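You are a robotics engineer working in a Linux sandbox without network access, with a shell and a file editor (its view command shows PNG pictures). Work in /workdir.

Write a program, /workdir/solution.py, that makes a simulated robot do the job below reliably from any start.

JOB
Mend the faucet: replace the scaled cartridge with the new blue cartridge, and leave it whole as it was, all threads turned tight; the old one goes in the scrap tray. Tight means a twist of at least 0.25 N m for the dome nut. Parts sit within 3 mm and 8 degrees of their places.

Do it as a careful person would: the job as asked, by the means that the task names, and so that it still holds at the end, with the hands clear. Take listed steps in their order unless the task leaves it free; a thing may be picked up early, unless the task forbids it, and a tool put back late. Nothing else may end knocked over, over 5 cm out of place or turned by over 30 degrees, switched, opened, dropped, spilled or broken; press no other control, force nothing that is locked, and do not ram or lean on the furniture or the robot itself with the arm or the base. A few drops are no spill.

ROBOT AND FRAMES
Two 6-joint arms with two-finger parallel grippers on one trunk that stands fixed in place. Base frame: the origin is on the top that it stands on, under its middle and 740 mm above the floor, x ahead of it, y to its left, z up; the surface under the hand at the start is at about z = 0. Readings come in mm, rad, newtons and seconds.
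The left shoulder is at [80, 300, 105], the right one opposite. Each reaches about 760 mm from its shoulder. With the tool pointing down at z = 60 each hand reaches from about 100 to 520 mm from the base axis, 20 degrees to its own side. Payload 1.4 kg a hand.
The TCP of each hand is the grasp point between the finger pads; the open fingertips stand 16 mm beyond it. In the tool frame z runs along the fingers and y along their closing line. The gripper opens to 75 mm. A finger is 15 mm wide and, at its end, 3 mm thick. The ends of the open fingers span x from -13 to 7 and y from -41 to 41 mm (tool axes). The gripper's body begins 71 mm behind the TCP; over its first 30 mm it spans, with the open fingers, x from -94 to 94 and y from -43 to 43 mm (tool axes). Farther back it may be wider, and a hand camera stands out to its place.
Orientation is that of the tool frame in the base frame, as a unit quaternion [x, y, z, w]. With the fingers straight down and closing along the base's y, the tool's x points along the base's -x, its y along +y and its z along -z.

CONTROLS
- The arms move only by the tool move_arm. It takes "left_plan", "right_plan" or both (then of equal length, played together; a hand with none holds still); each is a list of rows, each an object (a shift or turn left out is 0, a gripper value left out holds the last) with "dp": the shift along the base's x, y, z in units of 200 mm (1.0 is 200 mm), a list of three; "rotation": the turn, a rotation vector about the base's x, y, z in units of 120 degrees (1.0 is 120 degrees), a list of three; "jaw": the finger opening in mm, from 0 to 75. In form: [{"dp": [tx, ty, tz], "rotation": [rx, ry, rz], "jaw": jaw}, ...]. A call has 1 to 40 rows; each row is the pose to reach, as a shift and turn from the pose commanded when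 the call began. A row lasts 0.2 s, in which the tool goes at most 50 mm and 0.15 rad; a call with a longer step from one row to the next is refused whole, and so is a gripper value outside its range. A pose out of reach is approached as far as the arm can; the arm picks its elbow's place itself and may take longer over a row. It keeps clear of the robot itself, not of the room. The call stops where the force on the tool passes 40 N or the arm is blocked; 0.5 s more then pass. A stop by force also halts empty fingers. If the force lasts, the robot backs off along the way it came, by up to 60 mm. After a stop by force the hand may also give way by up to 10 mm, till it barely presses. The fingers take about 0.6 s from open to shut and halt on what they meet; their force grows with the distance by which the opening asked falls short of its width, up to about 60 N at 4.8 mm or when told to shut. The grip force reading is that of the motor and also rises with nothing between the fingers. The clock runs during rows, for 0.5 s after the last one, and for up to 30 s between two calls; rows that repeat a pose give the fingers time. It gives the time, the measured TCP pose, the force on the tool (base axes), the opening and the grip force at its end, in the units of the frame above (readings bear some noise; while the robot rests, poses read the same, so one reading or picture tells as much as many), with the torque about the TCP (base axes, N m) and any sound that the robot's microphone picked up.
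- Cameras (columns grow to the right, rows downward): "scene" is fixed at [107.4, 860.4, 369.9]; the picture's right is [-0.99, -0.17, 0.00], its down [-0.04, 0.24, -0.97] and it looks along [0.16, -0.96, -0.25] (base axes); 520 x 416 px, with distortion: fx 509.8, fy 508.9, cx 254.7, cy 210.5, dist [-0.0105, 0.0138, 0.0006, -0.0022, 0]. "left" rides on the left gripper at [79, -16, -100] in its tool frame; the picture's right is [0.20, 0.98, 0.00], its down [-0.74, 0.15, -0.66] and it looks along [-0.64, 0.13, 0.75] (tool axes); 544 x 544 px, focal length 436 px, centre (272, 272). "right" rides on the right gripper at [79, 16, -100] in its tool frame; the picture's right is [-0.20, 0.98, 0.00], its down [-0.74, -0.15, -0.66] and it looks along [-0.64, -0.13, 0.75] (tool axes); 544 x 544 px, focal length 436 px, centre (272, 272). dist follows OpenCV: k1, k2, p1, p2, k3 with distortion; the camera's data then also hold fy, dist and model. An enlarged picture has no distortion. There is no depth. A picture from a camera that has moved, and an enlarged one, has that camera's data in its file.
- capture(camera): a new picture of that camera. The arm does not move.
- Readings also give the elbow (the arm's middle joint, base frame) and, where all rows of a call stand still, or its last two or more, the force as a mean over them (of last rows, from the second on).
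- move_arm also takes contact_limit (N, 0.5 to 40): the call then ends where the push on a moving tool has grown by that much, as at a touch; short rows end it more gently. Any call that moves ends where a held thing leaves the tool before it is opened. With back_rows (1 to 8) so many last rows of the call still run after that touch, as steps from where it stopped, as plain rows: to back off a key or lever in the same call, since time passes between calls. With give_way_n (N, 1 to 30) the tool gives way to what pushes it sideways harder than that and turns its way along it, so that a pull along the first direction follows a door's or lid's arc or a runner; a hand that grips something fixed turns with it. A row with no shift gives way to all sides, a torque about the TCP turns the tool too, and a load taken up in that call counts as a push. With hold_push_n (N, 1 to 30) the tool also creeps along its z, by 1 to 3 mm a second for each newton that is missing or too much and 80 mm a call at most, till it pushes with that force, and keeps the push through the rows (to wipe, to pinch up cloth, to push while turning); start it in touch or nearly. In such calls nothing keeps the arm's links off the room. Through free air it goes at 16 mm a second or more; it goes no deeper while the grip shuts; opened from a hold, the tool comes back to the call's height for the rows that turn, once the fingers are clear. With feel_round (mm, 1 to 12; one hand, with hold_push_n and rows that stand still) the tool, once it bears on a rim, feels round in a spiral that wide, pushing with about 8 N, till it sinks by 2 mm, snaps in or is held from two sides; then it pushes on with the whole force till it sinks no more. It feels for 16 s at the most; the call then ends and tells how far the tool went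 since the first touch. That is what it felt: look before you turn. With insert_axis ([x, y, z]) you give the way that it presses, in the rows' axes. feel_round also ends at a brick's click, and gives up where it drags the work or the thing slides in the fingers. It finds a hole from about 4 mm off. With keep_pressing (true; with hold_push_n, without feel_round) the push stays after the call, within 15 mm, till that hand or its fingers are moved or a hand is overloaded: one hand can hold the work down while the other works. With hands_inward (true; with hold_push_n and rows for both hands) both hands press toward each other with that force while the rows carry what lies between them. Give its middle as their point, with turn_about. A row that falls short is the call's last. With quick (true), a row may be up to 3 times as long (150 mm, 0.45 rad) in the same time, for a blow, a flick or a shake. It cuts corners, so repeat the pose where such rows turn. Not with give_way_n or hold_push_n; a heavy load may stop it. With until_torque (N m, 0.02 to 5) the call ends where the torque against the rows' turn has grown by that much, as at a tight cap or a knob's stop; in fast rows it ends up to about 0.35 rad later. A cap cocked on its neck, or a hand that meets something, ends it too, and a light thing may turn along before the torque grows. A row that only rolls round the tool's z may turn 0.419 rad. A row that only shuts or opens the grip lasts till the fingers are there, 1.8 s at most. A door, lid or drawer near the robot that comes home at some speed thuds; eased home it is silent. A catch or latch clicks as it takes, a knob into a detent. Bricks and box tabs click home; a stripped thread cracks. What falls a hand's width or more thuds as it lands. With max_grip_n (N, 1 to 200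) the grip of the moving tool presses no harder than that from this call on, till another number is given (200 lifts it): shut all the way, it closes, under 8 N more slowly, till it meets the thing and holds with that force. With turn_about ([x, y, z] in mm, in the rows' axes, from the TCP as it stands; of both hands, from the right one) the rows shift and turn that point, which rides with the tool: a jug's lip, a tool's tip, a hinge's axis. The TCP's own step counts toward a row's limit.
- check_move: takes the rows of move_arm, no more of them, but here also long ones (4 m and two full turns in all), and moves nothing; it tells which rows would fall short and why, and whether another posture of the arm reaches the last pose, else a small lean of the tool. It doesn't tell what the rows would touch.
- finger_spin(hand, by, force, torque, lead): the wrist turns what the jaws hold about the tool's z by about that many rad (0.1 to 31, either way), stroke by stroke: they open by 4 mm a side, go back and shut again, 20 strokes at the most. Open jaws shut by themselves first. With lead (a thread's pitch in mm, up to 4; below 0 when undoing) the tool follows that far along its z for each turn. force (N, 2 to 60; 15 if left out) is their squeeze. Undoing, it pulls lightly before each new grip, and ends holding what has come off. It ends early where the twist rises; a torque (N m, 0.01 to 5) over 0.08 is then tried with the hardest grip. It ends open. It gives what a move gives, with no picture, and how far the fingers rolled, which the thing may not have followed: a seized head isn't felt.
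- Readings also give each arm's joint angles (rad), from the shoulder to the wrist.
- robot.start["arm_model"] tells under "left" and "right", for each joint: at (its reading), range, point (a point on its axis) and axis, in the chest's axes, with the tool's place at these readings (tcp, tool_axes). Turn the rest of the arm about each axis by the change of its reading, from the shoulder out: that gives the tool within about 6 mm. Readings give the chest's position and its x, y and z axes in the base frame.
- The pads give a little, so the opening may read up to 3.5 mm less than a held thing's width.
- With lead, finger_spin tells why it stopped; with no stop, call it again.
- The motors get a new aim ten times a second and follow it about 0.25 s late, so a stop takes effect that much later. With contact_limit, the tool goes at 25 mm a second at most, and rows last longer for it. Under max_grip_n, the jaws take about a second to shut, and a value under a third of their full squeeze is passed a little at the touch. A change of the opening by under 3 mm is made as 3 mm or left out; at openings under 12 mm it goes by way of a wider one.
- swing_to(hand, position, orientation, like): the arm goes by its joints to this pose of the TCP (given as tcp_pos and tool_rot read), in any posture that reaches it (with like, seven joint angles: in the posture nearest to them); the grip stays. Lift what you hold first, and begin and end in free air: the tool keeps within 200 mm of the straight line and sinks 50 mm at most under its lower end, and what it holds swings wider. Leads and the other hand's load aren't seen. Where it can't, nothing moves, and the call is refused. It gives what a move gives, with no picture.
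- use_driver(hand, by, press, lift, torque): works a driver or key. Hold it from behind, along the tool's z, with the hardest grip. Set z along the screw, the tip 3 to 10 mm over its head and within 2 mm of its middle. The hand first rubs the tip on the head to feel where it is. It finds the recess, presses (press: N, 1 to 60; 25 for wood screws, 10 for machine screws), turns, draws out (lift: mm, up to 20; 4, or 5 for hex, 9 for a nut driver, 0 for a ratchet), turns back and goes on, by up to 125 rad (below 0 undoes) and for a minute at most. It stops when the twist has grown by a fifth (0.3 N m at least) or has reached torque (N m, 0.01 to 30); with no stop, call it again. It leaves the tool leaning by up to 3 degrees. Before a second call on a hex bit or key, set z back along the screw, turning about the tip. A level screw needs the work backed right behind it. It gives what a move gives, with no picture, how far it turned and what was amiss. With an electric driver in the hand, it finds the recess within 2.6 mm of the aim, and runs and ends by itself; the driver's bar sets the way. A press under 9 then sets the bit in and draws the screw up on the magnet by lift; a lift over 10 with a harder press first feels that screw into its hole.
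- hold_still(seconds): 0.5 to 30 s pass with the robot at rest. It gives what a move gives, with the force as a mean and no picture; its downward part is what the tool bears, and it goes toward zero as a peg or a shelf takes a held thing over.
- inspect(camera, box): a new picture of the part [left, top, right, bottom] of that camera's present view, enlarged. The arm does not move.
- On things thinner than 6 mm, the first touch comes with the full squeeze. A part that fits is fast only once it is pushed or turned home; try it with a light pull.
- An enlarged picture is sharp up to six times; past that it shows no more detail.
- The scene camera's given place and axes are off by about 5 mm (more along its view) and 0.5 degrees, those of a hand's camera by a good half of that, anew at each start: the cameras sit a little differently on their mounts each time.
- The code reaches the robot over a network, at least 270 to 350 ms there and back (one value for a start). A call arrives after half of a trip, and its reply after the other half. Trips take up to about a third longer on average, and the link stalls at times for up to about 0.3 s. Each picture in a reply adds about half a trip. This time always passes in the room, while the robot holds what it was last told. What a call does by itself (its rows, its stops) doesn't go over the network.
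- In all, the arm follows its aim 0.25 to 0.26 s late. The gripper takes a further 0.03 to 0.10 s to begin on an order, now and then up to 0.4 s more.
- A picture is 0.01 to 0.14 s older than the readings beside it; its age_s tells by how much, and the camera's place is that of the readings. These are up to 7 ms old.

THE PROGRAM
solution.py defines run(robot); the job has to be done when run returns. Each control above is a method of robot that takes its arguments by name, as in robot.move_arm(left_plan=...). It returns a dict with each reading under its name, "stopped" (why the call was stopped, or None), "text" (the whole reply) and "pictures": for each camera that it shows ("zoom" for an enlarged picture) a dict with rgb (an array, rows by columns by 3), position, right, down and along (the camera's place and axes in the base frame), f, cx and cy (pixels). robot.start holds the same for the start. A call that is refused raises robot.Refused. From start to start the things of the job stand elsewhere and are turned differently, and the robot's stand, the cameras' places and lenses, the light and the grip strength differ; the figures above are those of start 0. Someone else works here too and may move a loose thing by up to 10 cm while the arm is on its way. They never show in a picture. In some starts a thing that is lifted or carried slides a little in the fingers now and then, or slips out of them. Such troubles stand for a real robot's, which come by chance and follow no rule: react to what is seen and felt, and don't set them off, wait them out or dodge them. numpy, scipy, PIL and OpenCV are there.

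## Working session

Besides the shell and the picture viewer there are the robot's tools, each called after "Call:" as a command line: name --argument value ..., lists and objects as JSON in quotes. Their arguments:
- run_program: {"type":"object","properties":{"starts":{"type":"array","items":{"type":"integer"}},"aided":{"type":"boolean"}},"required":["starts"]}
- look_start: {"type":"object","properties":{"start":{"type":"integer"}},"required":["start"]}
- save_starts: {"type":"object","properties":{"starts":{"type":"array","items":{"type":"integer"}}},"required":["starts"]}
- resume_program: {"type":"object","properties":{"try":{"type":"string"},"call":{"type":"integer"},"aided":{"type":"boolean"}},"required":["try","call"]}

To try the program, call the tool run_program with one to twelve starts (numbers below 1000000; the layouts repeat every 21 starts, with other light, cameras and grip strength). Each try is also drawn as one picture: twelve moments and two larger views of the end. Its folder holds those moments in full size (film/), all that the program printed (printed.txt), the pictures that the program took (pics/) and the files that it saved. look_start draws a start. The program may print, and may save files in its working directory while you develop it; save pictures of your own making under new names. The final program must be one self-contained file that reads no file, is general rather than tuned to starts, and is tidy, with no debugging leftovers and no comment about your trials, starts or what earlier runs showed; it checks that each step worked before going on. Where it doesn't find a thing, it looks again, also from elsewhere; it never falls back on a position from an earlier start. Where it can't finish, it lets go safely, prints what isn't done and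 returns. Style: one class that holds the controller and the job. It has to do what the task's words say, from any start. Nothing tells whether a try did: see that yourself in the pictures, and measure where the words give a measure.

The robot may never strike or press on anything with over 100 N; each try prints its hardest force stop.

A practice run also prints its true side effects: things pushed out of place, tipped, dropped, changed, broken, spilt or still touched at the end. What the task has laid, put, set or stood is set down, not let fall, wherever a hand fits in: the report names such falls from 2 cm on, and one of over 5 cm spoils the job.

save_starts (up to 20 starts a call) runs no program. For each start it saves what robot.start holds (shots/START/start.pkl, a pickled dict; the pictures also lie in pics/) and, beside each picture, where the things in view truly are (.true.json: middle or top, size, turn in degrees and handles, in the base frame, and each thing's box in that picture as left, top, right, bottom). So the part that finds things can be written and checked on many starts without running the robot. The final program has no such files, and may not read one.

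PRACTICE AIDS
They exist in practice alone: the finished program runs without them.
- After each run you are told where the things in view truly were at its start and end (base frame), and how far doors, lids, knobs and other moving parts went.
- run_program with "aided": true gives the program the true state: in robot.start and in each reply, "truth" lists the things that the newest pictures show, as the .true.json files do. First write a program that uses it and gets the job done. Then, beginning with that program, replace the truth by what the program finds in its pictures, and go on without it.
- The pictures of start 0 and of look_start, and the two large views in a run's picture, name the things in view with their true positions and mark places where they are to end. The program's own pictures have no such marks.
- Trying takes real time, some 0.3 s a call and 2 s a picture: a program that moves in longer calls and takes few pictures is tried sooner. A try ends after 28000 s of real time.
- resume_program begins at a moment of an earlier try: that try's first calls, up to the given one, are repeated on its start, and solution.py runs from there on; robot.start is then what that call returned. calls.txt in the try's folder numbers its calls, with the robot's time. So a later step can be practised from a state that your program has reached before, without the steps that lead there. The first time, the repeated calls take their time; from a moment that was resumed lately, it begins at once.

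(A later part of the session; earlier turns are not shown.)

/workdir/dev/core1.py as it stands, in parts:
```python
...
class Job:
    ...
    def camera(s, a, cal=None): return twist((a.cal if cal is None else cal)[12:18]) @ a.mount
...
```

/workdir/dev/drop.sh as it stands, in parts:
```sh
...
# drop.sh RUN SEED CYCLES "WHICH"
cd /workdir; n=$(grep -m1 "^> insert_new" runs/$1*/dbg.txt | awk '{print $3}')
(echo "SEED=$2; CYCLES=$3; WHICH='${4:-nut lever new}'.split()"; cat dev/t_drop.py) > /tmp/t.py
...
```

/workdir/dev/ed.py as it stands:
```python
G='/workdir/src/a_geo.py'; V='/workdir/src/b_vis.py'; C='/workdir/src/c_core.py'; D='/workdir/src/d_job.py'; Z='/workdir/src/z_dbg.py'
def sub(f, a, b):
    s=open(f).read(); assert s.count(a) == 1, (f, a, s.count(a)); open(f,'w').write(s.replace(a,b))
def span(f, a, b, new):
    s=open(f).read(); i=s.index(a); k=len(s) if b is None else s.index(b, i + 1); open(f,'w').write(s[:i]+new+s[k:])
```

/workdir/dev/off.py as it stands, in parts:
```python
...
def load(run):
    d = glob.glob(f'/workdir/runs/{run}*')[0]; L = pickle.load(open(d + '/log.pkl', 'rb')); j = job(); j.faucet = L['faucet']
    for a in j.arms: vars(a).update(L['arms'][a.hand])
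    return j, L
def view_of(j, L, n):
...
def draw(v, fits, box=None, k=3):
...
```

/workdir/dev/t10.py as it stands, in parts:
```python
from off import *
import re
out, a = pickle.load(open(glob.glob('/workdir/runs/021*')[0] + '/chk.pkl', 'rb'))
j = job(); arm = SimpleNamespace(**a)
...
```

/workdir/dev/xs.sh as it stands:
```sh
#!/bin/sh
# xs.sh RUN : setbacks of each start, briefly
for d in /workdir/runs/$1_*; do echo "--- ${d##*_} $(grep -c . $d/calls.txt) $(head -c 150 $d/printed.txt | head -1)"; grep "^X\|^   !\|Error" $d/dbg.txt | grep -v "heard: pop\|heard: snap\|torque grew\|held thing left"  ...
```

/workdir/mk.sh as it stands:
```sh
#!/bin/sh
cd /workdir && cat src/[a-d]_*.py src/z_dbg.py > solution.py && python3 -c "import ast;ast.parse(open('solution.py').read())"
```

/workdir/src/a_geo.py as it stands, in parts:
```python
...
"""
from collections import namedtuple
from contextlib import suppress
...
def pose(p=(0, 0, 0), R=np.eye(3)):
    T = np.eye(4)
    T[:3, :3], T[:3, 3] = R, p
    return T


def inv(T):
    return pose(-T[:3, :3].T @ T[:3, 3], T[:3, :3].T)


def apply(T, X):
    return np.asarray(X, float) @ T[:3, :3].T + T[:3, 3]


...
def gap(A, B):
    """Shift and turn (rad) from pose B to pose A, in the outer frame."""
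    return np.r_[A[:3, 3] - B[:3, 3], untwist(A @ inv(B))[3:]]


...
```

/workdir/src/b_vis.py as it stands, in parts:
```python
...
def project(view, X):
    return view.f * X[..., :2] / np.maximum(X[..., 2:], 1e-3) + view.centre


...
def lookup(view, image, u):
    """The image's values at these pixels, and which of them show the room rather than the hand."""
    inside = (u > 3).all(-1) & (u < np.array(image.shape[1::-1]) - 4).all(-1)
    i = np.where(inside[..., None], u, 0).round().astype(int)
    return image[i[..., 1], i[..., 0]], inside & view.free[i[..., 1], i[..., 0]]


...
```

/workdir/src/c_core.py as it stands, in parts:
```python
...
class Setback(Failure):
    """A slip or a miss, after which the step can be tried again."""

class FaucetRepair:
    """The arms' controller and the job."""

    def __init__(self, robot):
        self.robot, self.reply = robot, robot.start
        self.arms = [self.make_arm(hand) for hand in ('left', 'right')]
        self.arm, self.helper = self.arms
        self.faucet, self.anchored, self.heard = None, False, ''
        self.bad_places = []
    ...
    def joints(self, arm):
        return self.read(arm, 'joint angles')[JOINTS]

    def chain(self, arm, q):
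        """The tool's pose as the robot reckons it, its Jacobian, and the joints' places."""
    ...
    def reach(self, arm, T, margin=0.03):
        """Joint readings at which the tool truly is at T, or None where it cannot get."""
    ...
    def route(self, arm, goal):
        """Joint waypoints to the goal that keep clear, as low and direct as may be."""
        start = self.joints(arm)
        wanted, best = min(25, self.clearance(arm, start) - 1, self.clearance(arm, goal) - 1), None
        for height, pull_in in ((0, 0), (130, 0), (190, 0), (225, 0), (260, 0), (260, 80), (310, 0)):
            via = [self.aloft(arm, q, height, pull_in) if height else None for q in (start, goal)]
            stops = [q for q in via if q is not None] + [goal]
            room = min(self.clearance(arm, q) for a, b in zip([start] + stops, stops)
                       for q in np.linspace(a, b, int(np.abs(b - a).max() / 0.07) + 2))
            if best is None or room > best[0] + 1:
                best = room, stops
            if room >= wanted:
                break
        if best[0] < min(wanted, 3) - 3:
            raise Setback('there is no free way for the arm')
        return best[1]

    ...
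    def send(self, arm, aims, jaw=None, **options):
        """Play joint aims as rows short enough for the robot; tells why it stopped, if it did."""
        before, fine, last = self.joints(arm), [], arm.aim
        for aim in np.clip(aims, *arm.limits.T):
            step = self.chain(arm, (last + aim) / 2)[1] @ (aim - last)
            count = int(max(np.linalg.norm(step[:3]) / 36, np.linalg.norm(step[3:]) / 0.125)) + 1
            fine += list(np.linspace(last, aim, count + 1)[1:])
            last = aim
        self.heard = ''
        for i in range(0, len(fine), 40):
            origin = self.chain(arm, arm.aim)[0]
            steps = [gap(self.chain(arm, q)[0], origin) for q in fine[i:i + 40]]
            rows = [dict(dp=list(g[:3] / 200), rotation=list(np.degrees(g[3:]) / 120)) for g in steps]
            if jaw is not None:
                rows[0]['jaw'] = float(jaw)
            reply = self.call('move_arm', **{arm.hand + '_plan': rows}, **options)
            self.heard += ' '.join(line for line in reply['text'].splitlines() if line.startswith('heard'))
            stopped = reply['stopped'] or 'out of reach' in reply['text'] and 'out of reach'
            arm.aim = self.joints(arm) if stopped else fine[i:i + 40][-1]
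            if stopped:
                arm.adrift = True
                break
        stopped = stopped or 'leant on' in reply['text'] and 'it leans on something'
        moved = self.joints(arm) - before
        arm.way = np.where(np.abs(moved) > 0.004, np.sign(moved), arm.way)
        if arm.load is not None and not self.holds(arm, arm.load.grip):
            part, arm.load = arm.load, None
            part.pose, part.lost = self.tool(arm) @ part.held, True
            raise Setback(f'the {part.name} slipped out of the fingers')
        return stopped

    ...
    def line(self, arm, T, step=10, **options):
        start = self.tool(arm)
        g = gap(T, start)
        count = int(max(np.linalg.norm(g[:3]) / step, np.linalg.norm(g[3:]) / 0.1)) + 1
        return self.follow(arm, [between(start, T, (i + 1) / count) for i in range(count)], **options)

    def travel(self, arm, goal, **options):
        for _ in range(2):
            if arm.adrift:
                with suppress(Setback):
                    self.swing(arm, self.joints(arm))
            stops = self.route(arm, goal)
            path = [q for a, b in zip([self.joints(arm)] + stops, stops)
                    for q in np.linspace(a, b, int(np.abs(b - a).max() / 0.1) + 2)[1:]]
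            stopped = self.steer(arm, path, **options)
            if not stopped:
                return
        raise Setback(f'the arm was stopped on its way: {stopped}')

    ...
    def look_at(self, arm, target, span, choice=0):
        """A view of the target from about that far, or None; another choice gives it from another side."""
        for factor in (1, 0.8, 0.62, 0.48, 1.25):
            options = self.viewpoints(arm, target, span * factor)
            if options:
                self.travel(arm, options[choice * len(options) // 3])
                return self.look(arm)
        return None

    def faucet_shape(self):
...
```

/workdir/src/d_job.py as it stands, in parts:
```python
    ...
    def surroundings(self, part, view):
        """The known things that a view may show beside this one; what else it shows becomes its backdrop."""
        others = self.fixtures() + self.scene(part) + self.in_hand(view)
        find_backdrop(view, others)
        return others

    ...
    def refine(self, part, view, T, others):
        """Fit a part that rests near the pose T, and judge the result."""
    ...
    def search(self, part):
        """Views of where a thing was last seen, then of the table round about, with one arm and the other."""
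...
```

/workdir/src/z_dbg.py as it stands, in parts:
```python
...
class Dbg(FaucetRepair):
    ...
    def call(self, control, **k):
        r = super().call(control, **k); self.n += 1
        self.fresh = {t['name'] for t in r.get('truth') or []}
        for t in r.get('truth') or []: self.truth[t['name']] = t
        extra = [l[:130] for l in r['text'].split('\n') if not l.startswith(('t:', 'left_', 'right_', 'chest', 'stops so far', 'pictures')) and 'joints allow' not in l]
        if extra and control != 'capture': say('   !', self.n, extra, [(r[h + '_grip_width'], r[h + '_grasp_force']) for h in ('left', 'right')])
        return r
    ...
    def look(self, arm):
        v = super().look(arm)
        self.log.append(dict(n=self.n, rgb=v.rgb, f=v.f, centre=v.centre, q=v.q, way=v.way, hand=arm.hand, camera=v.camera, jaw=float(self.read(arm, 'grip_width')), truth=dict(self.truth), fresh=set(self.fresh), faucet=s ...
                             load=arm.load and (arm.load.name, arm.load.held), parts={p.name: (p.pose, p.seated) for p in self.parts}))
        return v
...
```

```bash
cd /workdir && grep -h "out of reach, app" runs/0[2-5]*/dbg.txt | sed -E 's/^ +! [0-9]+ //; s/\] \[.*//' | cut -c1-330 | sort | uniq -c | sort -rn | head -12; sed -n 20,62p src/z_dbg.py | cut -c1-220
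```

```text
      3 ["left hand out of reach, approached as far as the arm can: row 3 (row 3: the arm would meet the robot's body; short by 3.0 mm and 0"
      2 ["left hand out of reach, approached as far as the arm can: row 1 (row 1: the arm can't take that pose from this posture; short by 0"
      1 ['left hand out of reach, approached as far as the arm can: row 2 (row 2: the arm would meet the other arm; short by 5.0 mm and 0.01'
      1 ['left hand out of reach, approached as far as the arm can: row 14 (row 14: the arm would meet the other arm; short by 4.0 mm and 0.'
      1 ['left hand out of reach, approached as far as the arm can: row 1 (row 1: the arm would meet the other arm; short by 4.0 mm and 0.01'
      1 ["right hand out of reach, approached as far as the arm can: row 17 (row 17: the arm would meet the robot's body; short by 7.0 mm an"
      1 ["right hand out of reach, approached as far as the arm can: row 17 (row 17: the arm would meet the robot's body; short by 6.0 mm an"
      1 ["right hand out of reach, approached as far as the arm can: row 1 (row 1: the arm would meet the robot's body; short by 11.0 mm and"
      1 ["right hand out of reach, approached as far as the arm can: row 1 (row 1: the arm would meet the robot's body; short by 10.0 mm and"
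      1 ["left hand out of reach, approached as far as the arm can: row 4 (row 4: the arm would meet the robot's body; short by 10.0 mm and "
      1 ["left hand out of reach, approached as far as the arm can: row 3 (row 3: the arm would meet the robot's body; short by 5.0 mm and 0"
      1 ["left hand out of reach, approached as far as the arm can: row 3 (row 3: the arm would meet the robot's body; short by 12.0 mm and "
    def state(self, arm):
        T = self.tool(arm) if arm.load is None else self.carried(arm); p = T[:3, 3] - self.faucet[:3, 3]
        s = f"{self.n} {arm.hand[0]} {'tool' if arm.load is None else 'load'} {p} yaw {heading(T[:3, 0]):.0f} tilt {tilt(T):.1f} F {self.read(arm, 'force')} tz {self.read(arm, 'ft_torque')[2]:.2f} w {self.read(arm, 'grip
        q = arm.load or (self.nut if self.tag in ('unscrew', 'tighten') else None)
        if q is not None and NAMES[q.name] in self.fresh and hasattr(self, 'F0'):
            t = self.true(q); s += f' | true {t[0][:3, 3] - self.F0[:3, 3]} yaw {heading(t[0][:3, 0]):.0f} tilt {t[1]}'
        return s
    def steer(self, arm, path, free=True, **k):
        q0 = self.joints(arm); r = super().steer(arm, path, free, **k)
        if free and not r: self.steers.append((arm.hand, q0, np.array(path), self.joints(arm), arm.aim.copy(), arm.load and arm.load.name))
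        return r
    def follow(self, arm, poses, **k):
        r = super().follow(arm, poses, **k)
        if not k.get('free', True): say('    go', self.state(arm), {a: b for a, b in k.items() if a != 'free'} or '', f'lag5 {1000 * (arm.aim - self.joints(arm))[5]:.0f}')
        return r
    def settle(self, arm, T, tol, point=(0, 0, 0)):
        n = self.n; super().settle(arm, T, tol, point)
        if self.n > n or tol < 2.5: say('    settle', (self.n - n) // 2, apply(self.tool(arm), point) - apply(T, point), self.state(arm))
    def send(self, arm, aims, **k):
        r = super().send(arm, aims, **k)
        if self.tag == 'tighten' and len(aims) == 1: say('    twist', self.state(arm))
        return r
    def look(self, arm):
        v = super().look(arm)
        self.log.append(dict(n=self.n, rgb=v.rgb, f=v.f, centre=v.centre, q=v.q, way=v.way, hand=arm.hand, camera=v.camera, jaw=float(self.read(arm, 'grip_width')), truth=dict(self.truth), fresh=set(self.fresh), faucet=s
                             load=arm.load and (arm.load.name, arm.load.held), parts={p.name: (p.pose, p.seated) for p in self.parts}))
        return v
    def snap(self, name):
        import copy, zlib
        d = copy.deepcopy({k: v for k, v in vars(self).items() if k not in ('robot', 'reply', 'log', 'steers', 'snaps')})
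        for p in d['parts']: p.shape = p.grips = p.failed = None; p.grip = p.grip and tuple(p.grip)
        self.snaps[self.n, name] = zlib.compress(pickle.dumps(d))
    def dump(self):
        pickle.dump(self.snaps, open('snaps.pkl', 'wb'))
        for v in self.log: v['rgb'] = cv2.imencode('.png', v['rgb'])[1]
        pickle.dump(dict(views=self.log, steers=self.steers, arms={a.hand: {k: x for k, x in vars(a).items() if k != 'load'} for a in self.arms}, faucet=self.faucet), open('log.pkl', 'wb'))
        im = np.dstack([self.clear * 200, self.paper * 100 + (self.to_block < 0) * 150, self.heap * .9]).astype(np.uint8)
        for T, S in self.scene(): im[distance(S, apply(inv(T), (GRID + (0, 0, 22)).reshape(-1, 3))).reshape(im.shape[:2]) < 5] = 255
        cv2.imwrite('map.png', im[::-1, ::-1])
    def true(self, p):
        t = self.truth.get(NAMES[p.name])
        if t is None or 'centre' not in t: return None
        c = {'lever': (-33, 0, 13.5), 'dome nut': (0, 0, 13), 'scrap tray': (0, 0, 15)}.get(p.name, (-1.5, 0, 33))
```

```bash
cd /workdir && sed -n 1,19p src/z_dbg.py | cut -c1-240; grep -rh "out of reach, app" runs/00*/printed.txt runs/01*/printed.txt runs/*/calls.txt 2>/dev/null | cut -c1-520 | sort -u | head -6
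```

```text
import pickle, time, traceback
np.set_printoptions(precision=1, suppress=True, linewidth=200)
OUT = open('dbg.txt', 'w')
def say(*a): print(*a, file=OUT, flush=True)
def show(A, B): return gap(A, B) * [1, 1, 1, 57.3, 57.3, 57.3]
NAMES = {'lever': 'lever handle', 'dome nut': 'dome nut', 'old cartridge': 'scaled cartridge', 'new cartridge': 'blue cartridge', 'scrap tray': 'scrap tray'}
class Dbg(FaucetRepair):
    def __init__(self, robot):
        self.snaps = {}; self.log = []; self.steers = []; self.n = 0; self.truth = {t['name']: t for t in robot.start.get('truth') or []}; self.tag = ''; self.depth = 0; self.fresh = set()
        super().__init__(robot)
    def call(self, control, **k):
        r = super().call(control, **k); self.n += 1
        self.fresh = {t['name'] for t in r.get('truth') or []}
        for t in r.get('truth') or []: self.truth[t['name']] = t
        extra = [l[:130] for l in r['text'].split('\n') if not l.startswith(('t:', 'left_', 'right_', 'chest', 'stops so far', 'pictures')) and 'joints allow' not in l]
        if extra and control != 'capture': say('   !', self.n, extra, [(r[h + '_grip_width'], r[h + '_grasp_force']) for h in ('left', 'right')])
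        return r
dict_keys(['stopped', 'text', 't', 'left_tcp_pos', 'left_tool_rot', 'left_force', 'left_ft_torque', 'left_grip_width', 'left_grasp_force', 'left_joint angles', 'left_elbow', 'left hand out of reach, approached as far as the arm can', 'right_tcp_pos', 'right_tool_rot', 'right_force', 'right_ft_torque', 'right_grip_width', 'right_grasp_force', 'right_joint angles', 'right_elbow', "left joints allow a turn about the tool's z of", 'chest position', 'chest axes', 'truth', 'pictures']) dict_keys([])
left hand out of reach, approached as far as the arm can: row 3 (row 3: joint 4 at its end (1 is at the shoulder); short by 29.0 mm and 0.0 rad)
```

```bash
cd /workdir/dev && head -20 ../src/a_geo.py && cat > e.py <<'E'
from ed import *
sub(C, """class FaucetRepair:""", '''class Blocked(Setback):
    """The arm cannot get to where it should."""


class FaucetRepair:''')
sub(C, "raise Setback('there is no free way for the arm')", "raise Blocked('there is no free way for the arm')")
sub(C, "raise Setback(f'the arm was stopped on its way: {stopped}')", "raise Blocked(f'the arm was stopped on its way: {stopped}')")
sub(C, """            if options:
                self.travel(arm, options[choice * len(options) // 3])
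                return self.look(arm)
""", """            if options:
                with suppress(Blocked):
                    self.travel(arm, options[choice * len(options) // 3])
                    return self.look(arm)
""")
span(C, "        for i in range(0, len(fine), 40):", "        stopped = stopped or 'leant on'", """        for batch in (fine[i:i + 40] for i in range(0, len(fine), 40)):
            origin = self.chain(arm, arm.aim)[0]
            steps = [gap(self.chain(arm, q)[0], origin) for q in batch]
            rows = [dict(dp=list(g[:3] / 200), rotation=list(np.degrees(g[3:]) / 120)) for g in steps]
            if jaw is not None:
                rows[0]['jaw'] = float(jaw)
            reply = self.call('move_arm', **{arm.hand + '_plan': rows}, **options)
            self.heard += ' '.join(line for line in reply['text'].splitlines() if line.startswith('heard'))
            stopped, arm.aim = reply['stopped'], batch[-1]
            short = re.search(r'out of reach.*row (\\d+):.*short by ([\\d.]+) mm', reply['text'])
            if stopped or short and float(short[2]) > 1.5:
                arm.aim, stopped = self.joints(arm), stopped or 'out of reach'
            elif short:
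                arm.aim = batch[min(int(short[1]), len(batch)) - 1]
                stopped = np.abs(arm.aim - fine[-1]).max() > 0.01 and 'out of reach'
            if stopped:
                arm.adrift = True
                break
""")
sub(G, "from collections import", "import re\nfrom collections import")
E
python e.py; cd ..; ./mk.sh
```

```text
"""Replace the cartridge of a single-lever faucet, using the hand cameras and the give of the joints.

Lengths are in mm, angles in degrees unless they are joint angles, and poses are 4 x 4 matrices.
"""
from collections import namedtuple
from contextlib import suppress
from itertools import islice, product
from types import SimpleNamespace

import cv2
import numpy as np
from scipy.ndimage import map_coordinates
from scipy.optimize import least_squares
from scipy.spatial.distance import cdist
from scipy.spatial.transform import Rotation

# ---------------------------------------------------------------- poses


def pose(p=(0, 0, 0), R=np.eye(3)):
```

Call:
run_program --starts '[58,55,62,63,64,65,66,67,68,69,70,71]' --aided true

```text
start 58: the program ran to its end; ended at 781 s after 308 calls; force stops 0; side effects: none; picture: runs/053_start58/film.png
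truly, at the start (base frame, mm): blue cartridge middle [200.0, 150.0, 33.0], turned 148.0 degrees; dome nut middle [315.0, 100.0, 108.0], turned -90.0 degrees; lever handle middle [282.0, 100.0, 138.0], turned -90.0 degrees; scrap top [289.0, -152.0, 4.0], turned -75.0 degrees; scrap tray middle [289.0, -152.0, 15.0], turned -75.0 degrees; leaflet middle [535.0, -11.0, 133.0], turned -110.0 degrees; pen pot middle [710.0, -450.0, 49.0], turned -90.0 degrees; tool box lid middle [699.0, 590.0, 167.0], turned to -0.0 degrees (shut 0.0, open 105.0); tool box middle [700.0, 590.0, 62.0], turned -90.0 degrees
truly, at the end (base frame, mm): dome nut middle [315.0, 100.0, 108.0], turned -95.0 degrees; lever handle middle [282.0, 100.0, 138.0], turned -90.0 degrees; scaled cartridge middle [287.0, -150.0, 37.0], turned -148.0 degrees; scrap top [289.0, -152.0, 4.0], turned -75.0 degrees; scrap tray middle [289.0, -152.0, 15.0], turned -75.0 degrees
truly, parts that move: tool box lid turns from 0 (shut) to 105 (open) degrees: -0 at the start, -0 to -0 on the way, -0 at the end
The faucet is mended.
END 308 781.1

start 55: the program ran to its end; ended at 813 s after 324 calls; force stops 0; side effects: none; picture: runs/053_start55/film.png
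truly, at the start (base frame, mm): blue cartridge middle [274.0, 331.0, 33.0], turned 149.0 degrees; dome nut middle [265.0, 150.0, 108.0], turned -90.0 degrees; lever handle middle [232.0, 150.0, 138.0], turned -90.0 degrees; scrap top [179.0, -115.0, 4.0], turned -79.0 degrees; leaflet middle [492.0, 73.0, 133.0], turned -97.0 degrees; pen pot middle [660.0, -400.0, 49.0], turned -90.0 degrees; scrap tray middle [179.0, -115.0, 15.0], turned -79.0 degrees; tool box middle [650.0, 640.0, 62.0], turned -90.0 degrees
truly, at the end (base frame, mm): dome nut middle [265.0, 150.0, 108.0], turned -98.0 degrees; lever handle middle [232.0, 150.0, 138.0], turned -90.0 degrees; scaled cartridge middle [177.0, -112.0, 37.0], turned -165.0 degrees; scrap top [179.0, -115.0, 4.0], turned -79.0 degrees
truly, parts that move: tool box lid turns from 0 (shut) to 105 (open) degrees: -0 at the start, -0 to -0 on the way, -0 at the end
The faucet is mended.
END 324 812.7

start 62: the program ran to its end; ended at 792 s after 317 calls; force stops 0; side effects: none; picture: runs/053_start62/film.png
truly, at the start (base frame, mm): blue cartridge middle [206.0, 231.0, 33.0], turned 101.0 degrees; dome nut middle [315.0, 100.0, 108.0], turned -90.0 degrees; lever handle middle [282.0, 100.0, 138.0], turned -90.0 degrees; scrap top [218.0, -158.0, 4.0], turned -70.0 degrees; scrap tray middle [218.0, -158.0, 15.0], turned -70.0 degrees; leaflet middle [519.0, 39.0, 133.0], turned -93.0 degrees; pen pot middle [710.0, -450.0, 49.0], turned -90.0 degrees; tool box lid middle [699.0, 590.0, 167.0], turned to -0.0 degrees (shut 0.0, open 105.0); tool box middle [700.0, 590.0, 62.0], turned -90.0 degrees
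truly, at the end (base frame, mm): dome nut middle [315.0, 100.0, 108.0], turned -103.0 degrees; lever handle middle [282.0, 100.0, 138.0], turned -90.0 degrees; scaled cartridge middle [216.0, -156.0, 37.0], turned -161.0 degrees; scrap top [218.0, -158.0, 4.0], turned -70.0 degrees; scrap tray middle [218.0, -158.0, 15.0], turned -70.0 degrees
truly, parts that move: tool box lid turns from 0 (shut) to 105 (open) degrees: -0 at the start, -0 to -0 on the way, -0 at the end
The faucet is mended.
END 317 791.5

start 63: the program ran to its end; ended at 710 s after 269 calls; force stops 0; side effects: none; picture: runs/053_start63/film.png
truly, at the start (base frame, mm): blue cartridge middle [234.0, 294.0, 33.0], turned -89.0 degrees; dome nut middle [315.0, 100.0, 108.0], turned -90.0 degrees; lever handle middle [282.0, 100.0, 138.0], turned -90.0 degrees; scrap tray middle [338.0, -122.0, 15.0], turned -71.0 degrees; leaflet middle [594.0, 56.0, 133.0], turned -101.0 degrees; pen pot middle [710.0, -450.0, 49.0], turned -90.0 degrees; tool box middle [700.0, 590.0, 62.0], turned -90.0 degrees
truly, at the end (base frame, mm): dome nut middle [315.0, 100.0, 108.0], turned -112.0 degrees; lever handle middle [282.0, 100.0, 138.0], turned -90.0 degrees; scaled cartridge middle [340.0, -122.0, 37.0], turned -148.0 degrees; scrap top [338.0, -122.0, 4.0], turned -71.0 degrees
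truly, parts that move: tool box lid turns from 0 (shut) to 105 (open) degrees: -0 at the start, -0 to -0 on the way, -0 at the end
The faucet is mended.
END 269 710.0

start 64: the program ran to its end; ended at 869 s after 329 calls; force stops 0; side effects: none; picture: runs/053_start64/film.png
truly, at the start (base frame, mm): blue cartridge middle [240.0, 328.0, 33.0], turned 4.0 degrees; dome nut middle [315.0, 150.0, 108.0], turned -90.0 degrees; lever handle middle [282.0, 150.0, 138.0], turned -90.0 degrees; scrap tray middle [297.0, -172.0, 15.0], turned -91.0 degrees; leaflet middle [528.0, 139.0, 133.0], turned -105.0 degrees; pen pot middle [710.0, -400.0, 49.0], turned -90.0 degrees
truly, at the end (base frame, mm): dome nut middle [315.0, 150.0, 108.0], turned -107.0 degrees; lever handle middle [282.0, 150.0, 138.0], turned -90.0 degrees; scaled cartridge middle [299.0, -176.0, 37.0], turned -153.0 degrees; scrap tray middle [297.0, -172.0, 15.0], turned -91.0 degrees
truly, parts that move: tool box lid turns from 0 (shut) to 105 (open) degrees: -0 at the start, -0 to -0 on the way, -0 at the end
The faucet is mended.
END 329 869.0

start 65: the program ran to its end; ended at 872 s after 330 calls; force stops 0; side effects: none; picture: runs/053_start65/film.png
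truly, at the start (base frame, mm): blue cartridge middle [254.0, 134.0, 33.0], turned 118.0 degrees; dome nut middle [265.0, -50.0, 108.0], turned -90.0 degrees; lever handle middle [232.0, -50.0, 138.0], turned -90.0 degrees; scrap top [345.0, -207.0, 4.0], turned -114.0 degrees; scrap tray middle [345.0, -207.0, 15.0], turned -114.0 degrees; leaflet middle [573.0, -73.0, 133.0], turned -94.0 degrees; tool box lid middle [649.0, 440.0, 167.0], turned to -0.0 degrees (shut 0.0, open 105.0); tool box middle [650.0, 440.0, 62.0], turned -90.0 degrees
truly, at the end (base frame, mm): blue cartridge middle [264.0, -50.0, 111.0], turned -93.0 degrees; lever handle middle [232.0, -50.0, 138.0], turned -90.0 degrees; scaled cartridge middle [341.0, -208.0, 37.0], turned -72.0 degrees; scrap top [345.0, -207.0, 4.0], turned -114.0 degrees; scrap tray middle [345.0, -207.0, 15.0], turned -114.0 degrees
truly, parts that move: tool box lid turns from 0 (shut) to 105 (open) degrees: -0 at the start, -0 to -0 on the way, -0 at the end
The faucet is mended.
END 330 871.9

start 66: the program ran to its end; ended at 348 s after 128 calls; force stops 0; side effects: none; picture: runs/053_start66/film.png
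truly, at the start (base frame, mm): blue cartridge middle [443.0, 210.0, 33.0], turned 93.0 degrees; dome nut middle [315.0, 100.0, 108.0], turned -90.0 degrees; lever handle middle [282.0, 100.0, 138.0], turned -90.0 degrees; scrap tray middle [248.0, -200.0, 15.0], turned -76.0 degrees; leaflet middle [600.0, -29.0, 133.0], turned -85.0 degrees; pen pot middle [710.0, -450.0, 49.0], turned -90.0 degrees; tool box lid middle [699.0, 590.0, 167.0], turned to -0.0 degrees (shut 0.0, open 105.0); tool box middle [700.0, 590.0, 62.0], turned -90.0 degrees
truly, at the end (base frame, mm): blue cartridge middle [443.0, 210.0, 33.0], turned 93.0 degrees; dome nut middle [315.0, 100.0, 108.0], turned -90.0 degrees; lever handle middle [282.0, 100.0, 138.0], turned -90.0 degrees; scrap tray middle [248.0, -200.0, 15.0], turned -76.0 degrees
truly, parts that move: tool box lid turns from 0 (shut) to 105 (open) degrees: -0 at the start, -0 to -0 on the way, -0 at the end
Stopped, because the new cartridge is not to be found. Not done: find the things; pull the lever off; unscrew the dome nut; put the old cartridge in the scrap tray; put the new cartridge in; screw the dome nut on tight; press the lever on; check the scrap tray.
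END 128 348.0

start 67: the program ran to its end; ended at 876 s after 310 calls; force stops 0; side effects: none; picture: runs/053_start67/film.png
truly, at the start (base frame, mm): blue cartridge middle [130.0, 23.0, 33.0], turned 11.0 degrees; dome nut middle [315.0, -100.0, 108.0], turned -90.0 degrees; lever handle middle [282.0, -100.0, 138.0], turned -90.0 degrees; scrap tray middle [200.0, -418.0, 15.0], turned -110.0 degrees; leaflet middle [572.0, -84.0, 133.0], turned -80.0 degrees; tool box lid middle [699.0, 390.0, 167.0], turned to -0.0 degrees (shut 0.0, open 105.0); tool box middle [700.0, 390.0, 62.0], turned -90.0 degrees
truly, at the end (base frame, mm): blue cartridge middle [314.0, -100.0, 111.0], turned -90.0 degrees; dome nut middle [315.0, -100.0, 108.0], turned 178.0 degrees; lever handle middle [282.0, -100.0, 138.0], turned -90.0 degrees; scrap tray middle [200.0, -418.0, 15.0], turned -110.0 degrees
truly, parts that move: tool box lid turns from 0 (shut) to 105 (open) degrees: -0 at the start, -0 to -0 on the way, -0 at the end
The faucet is mended.
END 310 876.1

start 68: the program ran to its end; ended at 1329 s after 438 calls; force stops 0; side effects: none; picture: runs/053_start68/film.png
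truly, at the start (base frame, mm): blue cartridge middle [33.0, 81.0, 33.0], turned -88.0 degrees; dome nut middle [215.0, 0.0, 108.0], turned -90.0 degrees; lever handle middle [182.0, 0.0, 138.0], turned -90.0 degrees; scrap top [257.0, -174.0, 4.0], turned -88.0 degrees; scrap tray middle [257.0, -174.0, 15.0], turned -88.0 degrees; leaflet middle [501.0, 25.0, 133.0], turned -81.0 degrees; pen pot middle [610.0, -550.0, 49.0], turned -90.0 degrees; tool box lid middle [599.0, 490.0, 167.0], turned to -0.0 degrees (shut 0.0, open 105.0); tool box middle [600.0, 490.0, 62.0], turned -90.0 degrees
truly, at the end (base frame, mm): dome nut middle [215.0, 0.0, 108.0], turned -96.0 degrees; lever handle middle [182.0, 0.0, 138.0], turned -90.0 degrees; scaled cartridge middle [257.0, -163.0, 37.0], turned 171.0 degrees; scrap top [257.0, -174.0, 4.0], turned -88.0 degrees; scrap tray middle [257.0, -174.0, 15.0], turned -88.0 degrees; tool box lid middle [599.0, 490.0, 167.0], turned to -0.0 degrees (shut 0.0, open 105.0)
truly, parts that move: tool box lid turns from 0 (shut) to 105 (open) degrees: -0 at the start, -0 to -0 on the way, -0 at the end
The faucet is mended.
END 438 1328.4

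start 69: the program ran to its end; ended at 795 s after 309 calls; force stops 0; side effects: none; picture: runs/053_start69/film.png
truly, at the start (base frame, mm): blue cartridge middle [138.0, 148.0, 33.0], turned -92.0 degrees; lever handle middle [182.0, 0.0, 138.0], turned -90.0 degrees; scrap top [243.0, -319.0, 4.0], turned -53.0 degrees; scrap tray middle [243.0, -319.0, 15.0], turned -53.0 degrees; leaflet middle [523.0, -50.0, 133.0], turned -81.0 degrees; tool box lid middle [599.0, 490.0, 167.0], turned to -0.0 degrees (shut 0.0, open 105.0); tool box middle [600.0, 490.0, 62.0], turned -90.0 degrees; pen pot middle [610.0, -550.0, 49.0], turned -90.0 degrees
truly, at the end (base frame, mm): dome nut middle [215.0, 0.0, 108.0], turned -96.0 degrees; lever handle middle [182.0, 0.0, 138.0], turned -90.0 degrees; scaled cartridge middle [246.0, -321.0, 37.0], turned -160.0 degrees; scrap top [243.0, -319.0, 4.0], turned -53.0 degrees; scrap tray middle [243.0, -319.0, 15.0], turned -53.0 degrees
truly, parts that move: tool box lid turns from 0 (shut) to 105 (open) degrees: -0 at the start, -0 to -0 on the way, -0 at the end
The faucet is mended.
END 309 795.1

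start 70: the program ran to its end; ended at 862 s after 320 calls; force stops 0; side effects: none; picture: runs/053_start70/film.png
truly, at the start (base frame, mm): dome nut middle [265.0, 50.0, 108.0], turned -90.0 degrees; lever handle middle [232.0, 50.0, 138.0], turned -90.0 degrees; scrap top [313.0, -243.0, 4.0], turned -52.0 degrees; scrap tray middle [313.0, -243.0, 15.0], turned -52.0 degrees; leaflet middle [573.0, -36.0, 133.0], turned -71.0 degrees; pen pot middle [660.0, -500.0, 49.0], turned -90.0 degrees; tool box lid middle [649.0, 540.0, 167.0], turned to -0.0 degrees (shut 0.0, open 105.0); tool box middle [650.0, 540.0, 62.0], turned -90.0 degrees
truly, at the end (base frame, mm): dome nut middle [265.0, 50.0, 108.0], turned 64.0 degrees; lever handle middle [232.0, 50.0, 138.0], turned -90.0 degrees; scaled cartridge middle [309.0, -243.0, 37.0], turned -155.0 degrees; scrap top [313.0, -243.0, 4.0], turned -52.0 degrees; scrap tray middle [313.0, -243.0, 15.0], turned -52.0 degrees
truly, parts that move: tool box lid turns from 0 (shut) to 105 (open) degrees: -0 at the start, -0 to -0 on the way, -0 at the end
The faucet is mended.
END 320 861.7

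start 71: the program ran to its end; ended at 957 s after 351 calls; force stops 0; side effects: none; picture: runs/053_start71/film.png
truly, at the start (base frame, mm): blue cartridge middle [287.0, 241.0, 33.0], turned -37.0 degrees; dome nut middle [315.0, 100.0, 108.0], turned -90.0 degrees; lever handle middle [282.0, 100.0, 138.0], turned -90.0 degrees; scrap top [233.0, -204.0, 4.0], turned -123.0 degrees; scrap tray middle [233.0, -204.0, 15.0], turned -123.0 degrees; leaflet middle [604.0, -13.0, 133.0], turned -95.0 degrees; pen pot middle [710.0, -450.0, 49.0], turned -90.0 degrees; tool box lid middle [699.0, 590.0, 167.0], turned to -0.0 degrees (shut 0.0, open 105.0); tool box middle [700.0, 590.0, 62.0], turned -90.0 degrees
truly, at the end (base frame, mm): dome nut middle [315.0, 100.0, 108.0], turned -105.0 degrees; lever handle middle [282.0, 100.0, 138.0], turned -90.0 degrees
truly, parts that move: tool box lid turns from 0 (shut) to 105 (open) degrees: -0 at the start, -0 to -0 on the way, -0 at the end
The faucet is mended.
END 351 956.7
```

```bash
cd /workdir/dev && ./xs.sh 053 110 | grep -v "^--- .*mended" | head -20; for s in 67 70 69; do echo == $s; awk '/^> start_thread/{f=1} f' ../runs/053_start$s/dbg.txt | awk '/^> refit_lever/{exit} 1' | grep "push\|twist\|home\|torque\|^X" | sed -E 's/ +/ /g; s/F \[[^]]*\]//; s/ w [0-9.]+ g [0-9.]+//; s/\{.*//' | cut -c1-130 | tail -14; done
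```

```text
 ! 261 ["left hand out of reach, approached as far as the arm can: row 1 (row 1: the arm can't take that pose 
X pick_up 142: ('the fingers did not get hold of the new cartridge')
X pick_up 221: ('the lever is not where it was')
X set_down 110: ('the dome nut slipped')
X refit_lever 274: ('the lever slipped')
--- start66 128 Stopped, because the new cartridge is not to be found. Not done: find the things; pull the lever off; unscrew the dome nut; put the old cartridge in t
X survey 126: Failure('the new cartridge is not to be found')
X set_down 47: ('the lever slipped')
X start_thread 177: ('the dome nut slipped')
X set_down 53: ('the lever slipped')
 ! 293 ["right hand out of reach, approached as far as the arm can: row 22 (row 22: the arm would meet the rob
 ! 295 ["right hand out of reach, approached as far as the arm can: row 1 (row 1: the arm would meet the robot
X set_down 295: Blocked('the arm was stopped on its way: out of reach')
X set_down 351: ('the lever slipped')
X pick_up 371: ('the lever slipped')
X set_down 45: ('the lever slipped')
X refit_lever 266: ('the lever slipped')
 ! 217 ["left hand out of reach, approached as far as the arm can: row 1 (row 1: the arm can't take that pose 
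X refit_lever 241: ('the lever slipped')
X pick_up 305: ('the lever is not where it was')
== 67
 go 221 r load [-1.9 0.5 98.3] yaw -53 tilt 0.4  tz 0.08 | true [ 0. 0. 99.] yaw -152 tilt 0 
 go 226 r tool [ -4.1 3. 117.8] yaw 128 tilt 179.0  tz 0.00 | true [ 0. 0. 99.] yaw 25 tilt 0 
 go 230 r tool [ -3.8 2.9 116.8] yaw 128 tilt 178.8  tz 0.03 | true [ 0. 0. 98.] yaw -157 tilt 0 
 go 234 r tool [ -3.8 3.2 117.3] yaw 128 tilt 179.1  tz 0.04 | true [ 0. 0. 97.] yaw 21 tilt 0 
 go 238 r tool [ -3.3 2.7 115.3] yaw 128 tilt 179.1  tz 0.05 | true [ 0. 0. 96.] yaw -159 tilt 0 
 go 242 r tool [ -3.9 3.7 114.5] yaw 128 tilt 179.0  tz 0.09 | true [ 0. 0. 96.] yaw 21 tilt 0 
 ! 246 ['stopped in row 25 (right hand): the torque grew by the amount asked; the commanded pose is now the measured one'] [(0.0, 
 go 246 r tool [ -6.9 -0.9 114.9] yaw -162 tilt 178.6  tz -0.14 | true [ 0. 0. 95.] yaw -89 tilt 0 
 twist 247 r tool [ -7.2 -0.6 114.9] yaw -162 tilt 178.6  tz 0.10 | true [ 0. 0. 95.] yaw -89 tilt 0
 twist 248 r tool [ -7.2 -0.5 114.9] yaw -162 tilt 178.6  tz 0.45 | true [ 0. 0. 95.] yaw -89 tilt 0
 twist 249 r tool [ -7.2 -0.2 114.9] yaw -163 tilt 178.7  tz 0.59 | true [ 0. 0. 95.] yaw -89 tilt 0
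 twist 250 r tool [ -7.4 0.9 114.8] yaw -165 tilt 178.7  tz 0.72 | true [ 0. 0. 95.] yaw -90 tilt 0
 twist 251 r tool [ -7.5 1.3 114.9] yaw -167 tilt 178.6  tz 0.82 | true [ 0. 0. 95.] yaw -92 tilt 0
 home 256 dome nut True 124 0.56 [-0.3 0.2 -0.4 0.2 -0. 0.5] err [0. 0. 0.] yaw 92 tilt 0/0
== 70
 go 215 l load [-1.6 1.1 97.2] yaw -141 tilt 0.3  tz 0.11 | true [ 0. 0. 99.] yaw -6 tilt 0 
 go 220 l tool [ 0.6 2.1 119.4] yaw 39 tilt 179.9  tz 0.09 | true [ 0. 0. 98.] yaw 173 tilt 0 
 go 224 l tool [ 0.1 2.6 117.8] yaw 40 tilt 179.5  tz 0.10 | true [ 0. 0. 98.] yaw -7 tilt 0 
 go 228 l tool [ 0. 2.1 116.5] yaw 40 tilt 179.7  tz 0.08 | true [ 0. 0. 97.] yaw 173 tilt 0 
 go 232 l tool [ 0.5 2.7 116.7] yaw 40 tilt 179.5  tz 0.06 | true [ 0. 0. 96.] yaw -7 tilt 0 
 go 236 l tool [ 0.2 2. 115.3] yaw 40 tilt 179.8  tz 0.11 | true [ 0. 0. 95.] yaw 173 tilt 0 
 ! 240 ['stopped in row 6 (left hand): the torque grew by the amount asked; the commanded pose is now the measured one'] [(47.7, 4
 go 240 l tool [ -3.7 0.2 116.6] yaw -156 tilt 179.2  tz -0.09 | true [ 0. 0. 95.] yaw 158 tilt 0 
 twist 241 l tool [ -3.5 0.8 116.7] yaw -156 tilt 179.1  tz 0.12 | true [ 0. 0. 95.] yaw 158 tilt 0
 twist 242 l tool [ -4. 0.5 116.6] yaw -156 tilt 179.1  tz 0.43 | true [ 0. 0. 95.] yaw 158 tilt 0
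 twist 243 l tool [ -3.8 0.9 116.6] yaw -157 tilt 179.3  tz 0.64 | true [ 0. 0. 95.] yaw 157 tilt 0
 twist 244 l tool [ -3.7 1.3 116.5] yaw -159 tilt 179.4  tz 0.67 | true [ 0. 0. 95.] yaw 156 tilt 0
 twist 245 l tool [ -3.5 1.5 116.5] yaw -161 tilt 179.5  tz 0.76 | true [ 0. 0. 95.] yaw 155 tilt 0
 home 250 dome nut True 150 0.57 [-0.3 0.1 -0.3 0. -0. 0. ] err [0. 0. 0.] yaw -154 tilt 0/0
== 69
 go 213 l load [-0.2 -1.1 98.1] yaw -153 tilt 0.2  tz 0.06 | true [ 0. 0. 99.] yaw -168 tilt 0 
 go 218 l tool [ 1.3 0. 119.2] yaw 27 tilt 179.6  tz 0.08 | true [ 0. 0. 98.] yaw 11 tilt 0 
 go 226 l tool [ -0.4 -0.5 117.4] yaw 28 tilt 179.5  tz 0.07 | true [ 0. 0. 98.] yaw -169 tilt 0 
 go 232 l tool [ 2.3 0.8 118.6] yaw 28 tilt 179.8  tz 0.06 | true [ 0. 0. 97.] yaw 11 tilt 0 
 go 236 l tool [ 2. 0.5 119.2] yaw 28 tilt 179.3  tz 0.06 | true [ 0. 0. 96.] yaw -169 tilt 0 
 go 242 l tool [ 2.9 0.9 117.9] yaw 28 tilt 179.5  tz 0.08 | true [ 0. 0. 95.] yaw 12 tilt 0 
 ! 246 ['stopped in row 6 (left hand): the torque grew by the amount asked; the commanded pose is now the measured one'] [(47.6, 5
 go 246 l tool [ -2. -0.6 118.3] yaw -167 tilt 179.2  tz -0.16 | true [ 0. 0. 95.] yaw -3 tilt 0 
 twist 247 l tool [ -1.4 -0.2 118.3] yaw -167 tilt 179.2  tz 0.10 | true [ 0. 0. 95.] yaw -3 tilt 0
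 twist 248 l tool [ -2. -0.4 118.3] yaw -168 tilt 179.2  tz 0.40 | true [ 0. 0. 95.] yaw -3 tilt 0
 twist 249 l tool [ -1.8 -0.3 118.3] yaw -168 tilt 179.3  tz 0.65 | true [ 0. 0. 95.] yaw -3 tilt 0
 twist 250 l tool [ -1.6 0.3 118.4] yaw -170 tilt 179.3  tz 0.73 | true [ 0. 0. 95.] yaw -4 tilt 0
 twist 251 l tool [ -1. 0.4 118.3] yaw -172 tilt 178.9  tz 0.84 | true [ 0. 0. 95.] yaw -6 tilt 0
 home 256 dome nut True 169 0.67 [-0.1 0.2 -0.6 0.2 0.1 0. ] err [0. 0. 0.] yaw 6 tilt 0/0
```

```bash
cd /workdir/dev && grep "spot.*new" ../runs/053_start66/dbg.txt | grep -v "False \[\] " | cut -c1-150 | head; cat > t14.py <<'E'
from off import *
j, L = load('053_start66'); ns = []
for r in L['views']:
    v = view_of(j, L, r['n'])
    if j.faucet is None: continue
    u = project(v, apply(inv(v.camera), np.array([[446., 210, 30]])))
    if lookup(v, v.tone, u)[1][0]: print(r['n'], r['hand'], u[0].round(), round(np.linalg.norm(v.camera[:3,3] - (446,210,30)))); ns.append(r['n'])
E
python t14.py
```

```text
  spot 19 new cartridge False [(212, 0.92, 0, 0.07, 1078), (210, 0.93, 0, 0.07, 1067)] 
  spot 23 new cartridge False [(230, 0.95, 0, 0.05, 1220), (228, 0.95, 0, 0.05, 1234)] 
  spot 25 new cartridge False [(182, 0.93, 0, 0.06, 674), (181, 0.94, 0, 0.05, 687)] 
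  spot 29 new cartridge False [(188, 0.95, 0, 0.08, 1288), (185, 0.97, 0, 0.08, 1306)] 
  spot 43 new cartridge False [(230, 0.96, 0, 0.06, 1351), (224, 0.96, 0, 0.05, 1383)] 
  spot 49 new cartridge False [(204, 0.9, 0, 0.06, 1145), (203, 0.9, 0, 0.07, 1139)] 
  spot 70 new cartridge False [(225, 0.97, 0, 0.04, 1549), (217, 0.88, 0, 0.04, 1519)] 
  spot 72 new cartridge False [(233, 0.99, 0, 0.04, 1166), (225, 0.97, 0, 0.06, 1149)] 
  spot 76 new cartridge False [(150, 0.96, 0, 0.05, 653), (148, 0.91, 0, 0.06, 614)] 
  spot 82 new cartridge False [(190, 0.72, 0, 0.08, 508), (185, 0.74, 0, 0.08, 507)] 
9 left [202. 255.] 445
15 left [408. 236.] 403
19 left [219. 187.] 384
23 left [167. 160.] 417
25 left [415. 406.] 550
29 left [ 73. 299.] 418
43 left [ 66. 286.] 415
47 left [101. 356.] 438
49 left [236. 171.] 367
54 right [431.  94.] 436
58 right [142. 110.] 420
60 right [303. 174.] 436
62 right [433.  91.] 437
70 right [385.  83.] 393
72 right [505. 162.] 495
76 right [496. 198.] 558
82 right [ 67. 396.] 609
95 left [ 67. 289.] 415
103 left [ 98. 364.] 442
111 right [424. 223.] 461
115 right [517. 150.] 497
117 right [409.  57.] 392
126 right [161. 322.] 641
```

```bash
cd /workdir/dev && cat > t14.py <<'E'
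from off import *
j, L = load('053_start66'); ims = []
for n in (19, 23, 49, 70):
    v = view_of(j, L, n); p = j.new
    f = j.refine(p, v, pose((446, 210, 0)), j.surroundings(p, v))
    a = np.radians(np.arange(0, 360, 3)); ring = np.c_[-15 * np.cos(a), -15 * np.sin(a), 40 + 0 * a]
    t = lookup(v, v.tone, project(v, apply(inv(v.camera) @ f.pose, ring)))[0]; print(n, f.count, np.sort(t)[:8])
    u = project(v, apply(inv(v.camera) @ f.pose, (0, 0, 35))).round().astype(int)
    ims.append(draw(v, [], (u[0] - 45, u[1] - 45, u[0] + 45, u[1] + 45), k=3))
cv2.imwrite('/tmp/p.png', np.hstack(ims))
E
python t14.py
```

```text
19 200 [-1.  -1.  -1.  -0.9 -0.7 -0.6 -0.5 -0.5]
23 227 [-0.4 -0.4 -0.4 -0.4 -0.4 -0.4 -0.4 -0.4]
49 188 [-1.2 -1.2 -1.  -0.9 -0.7 -0.5 -0.5 -0.5]
70 224 [-0.4 -0.4 -0.4 -0.4 -0.4 -0.4 -0.4 -0.4]
```

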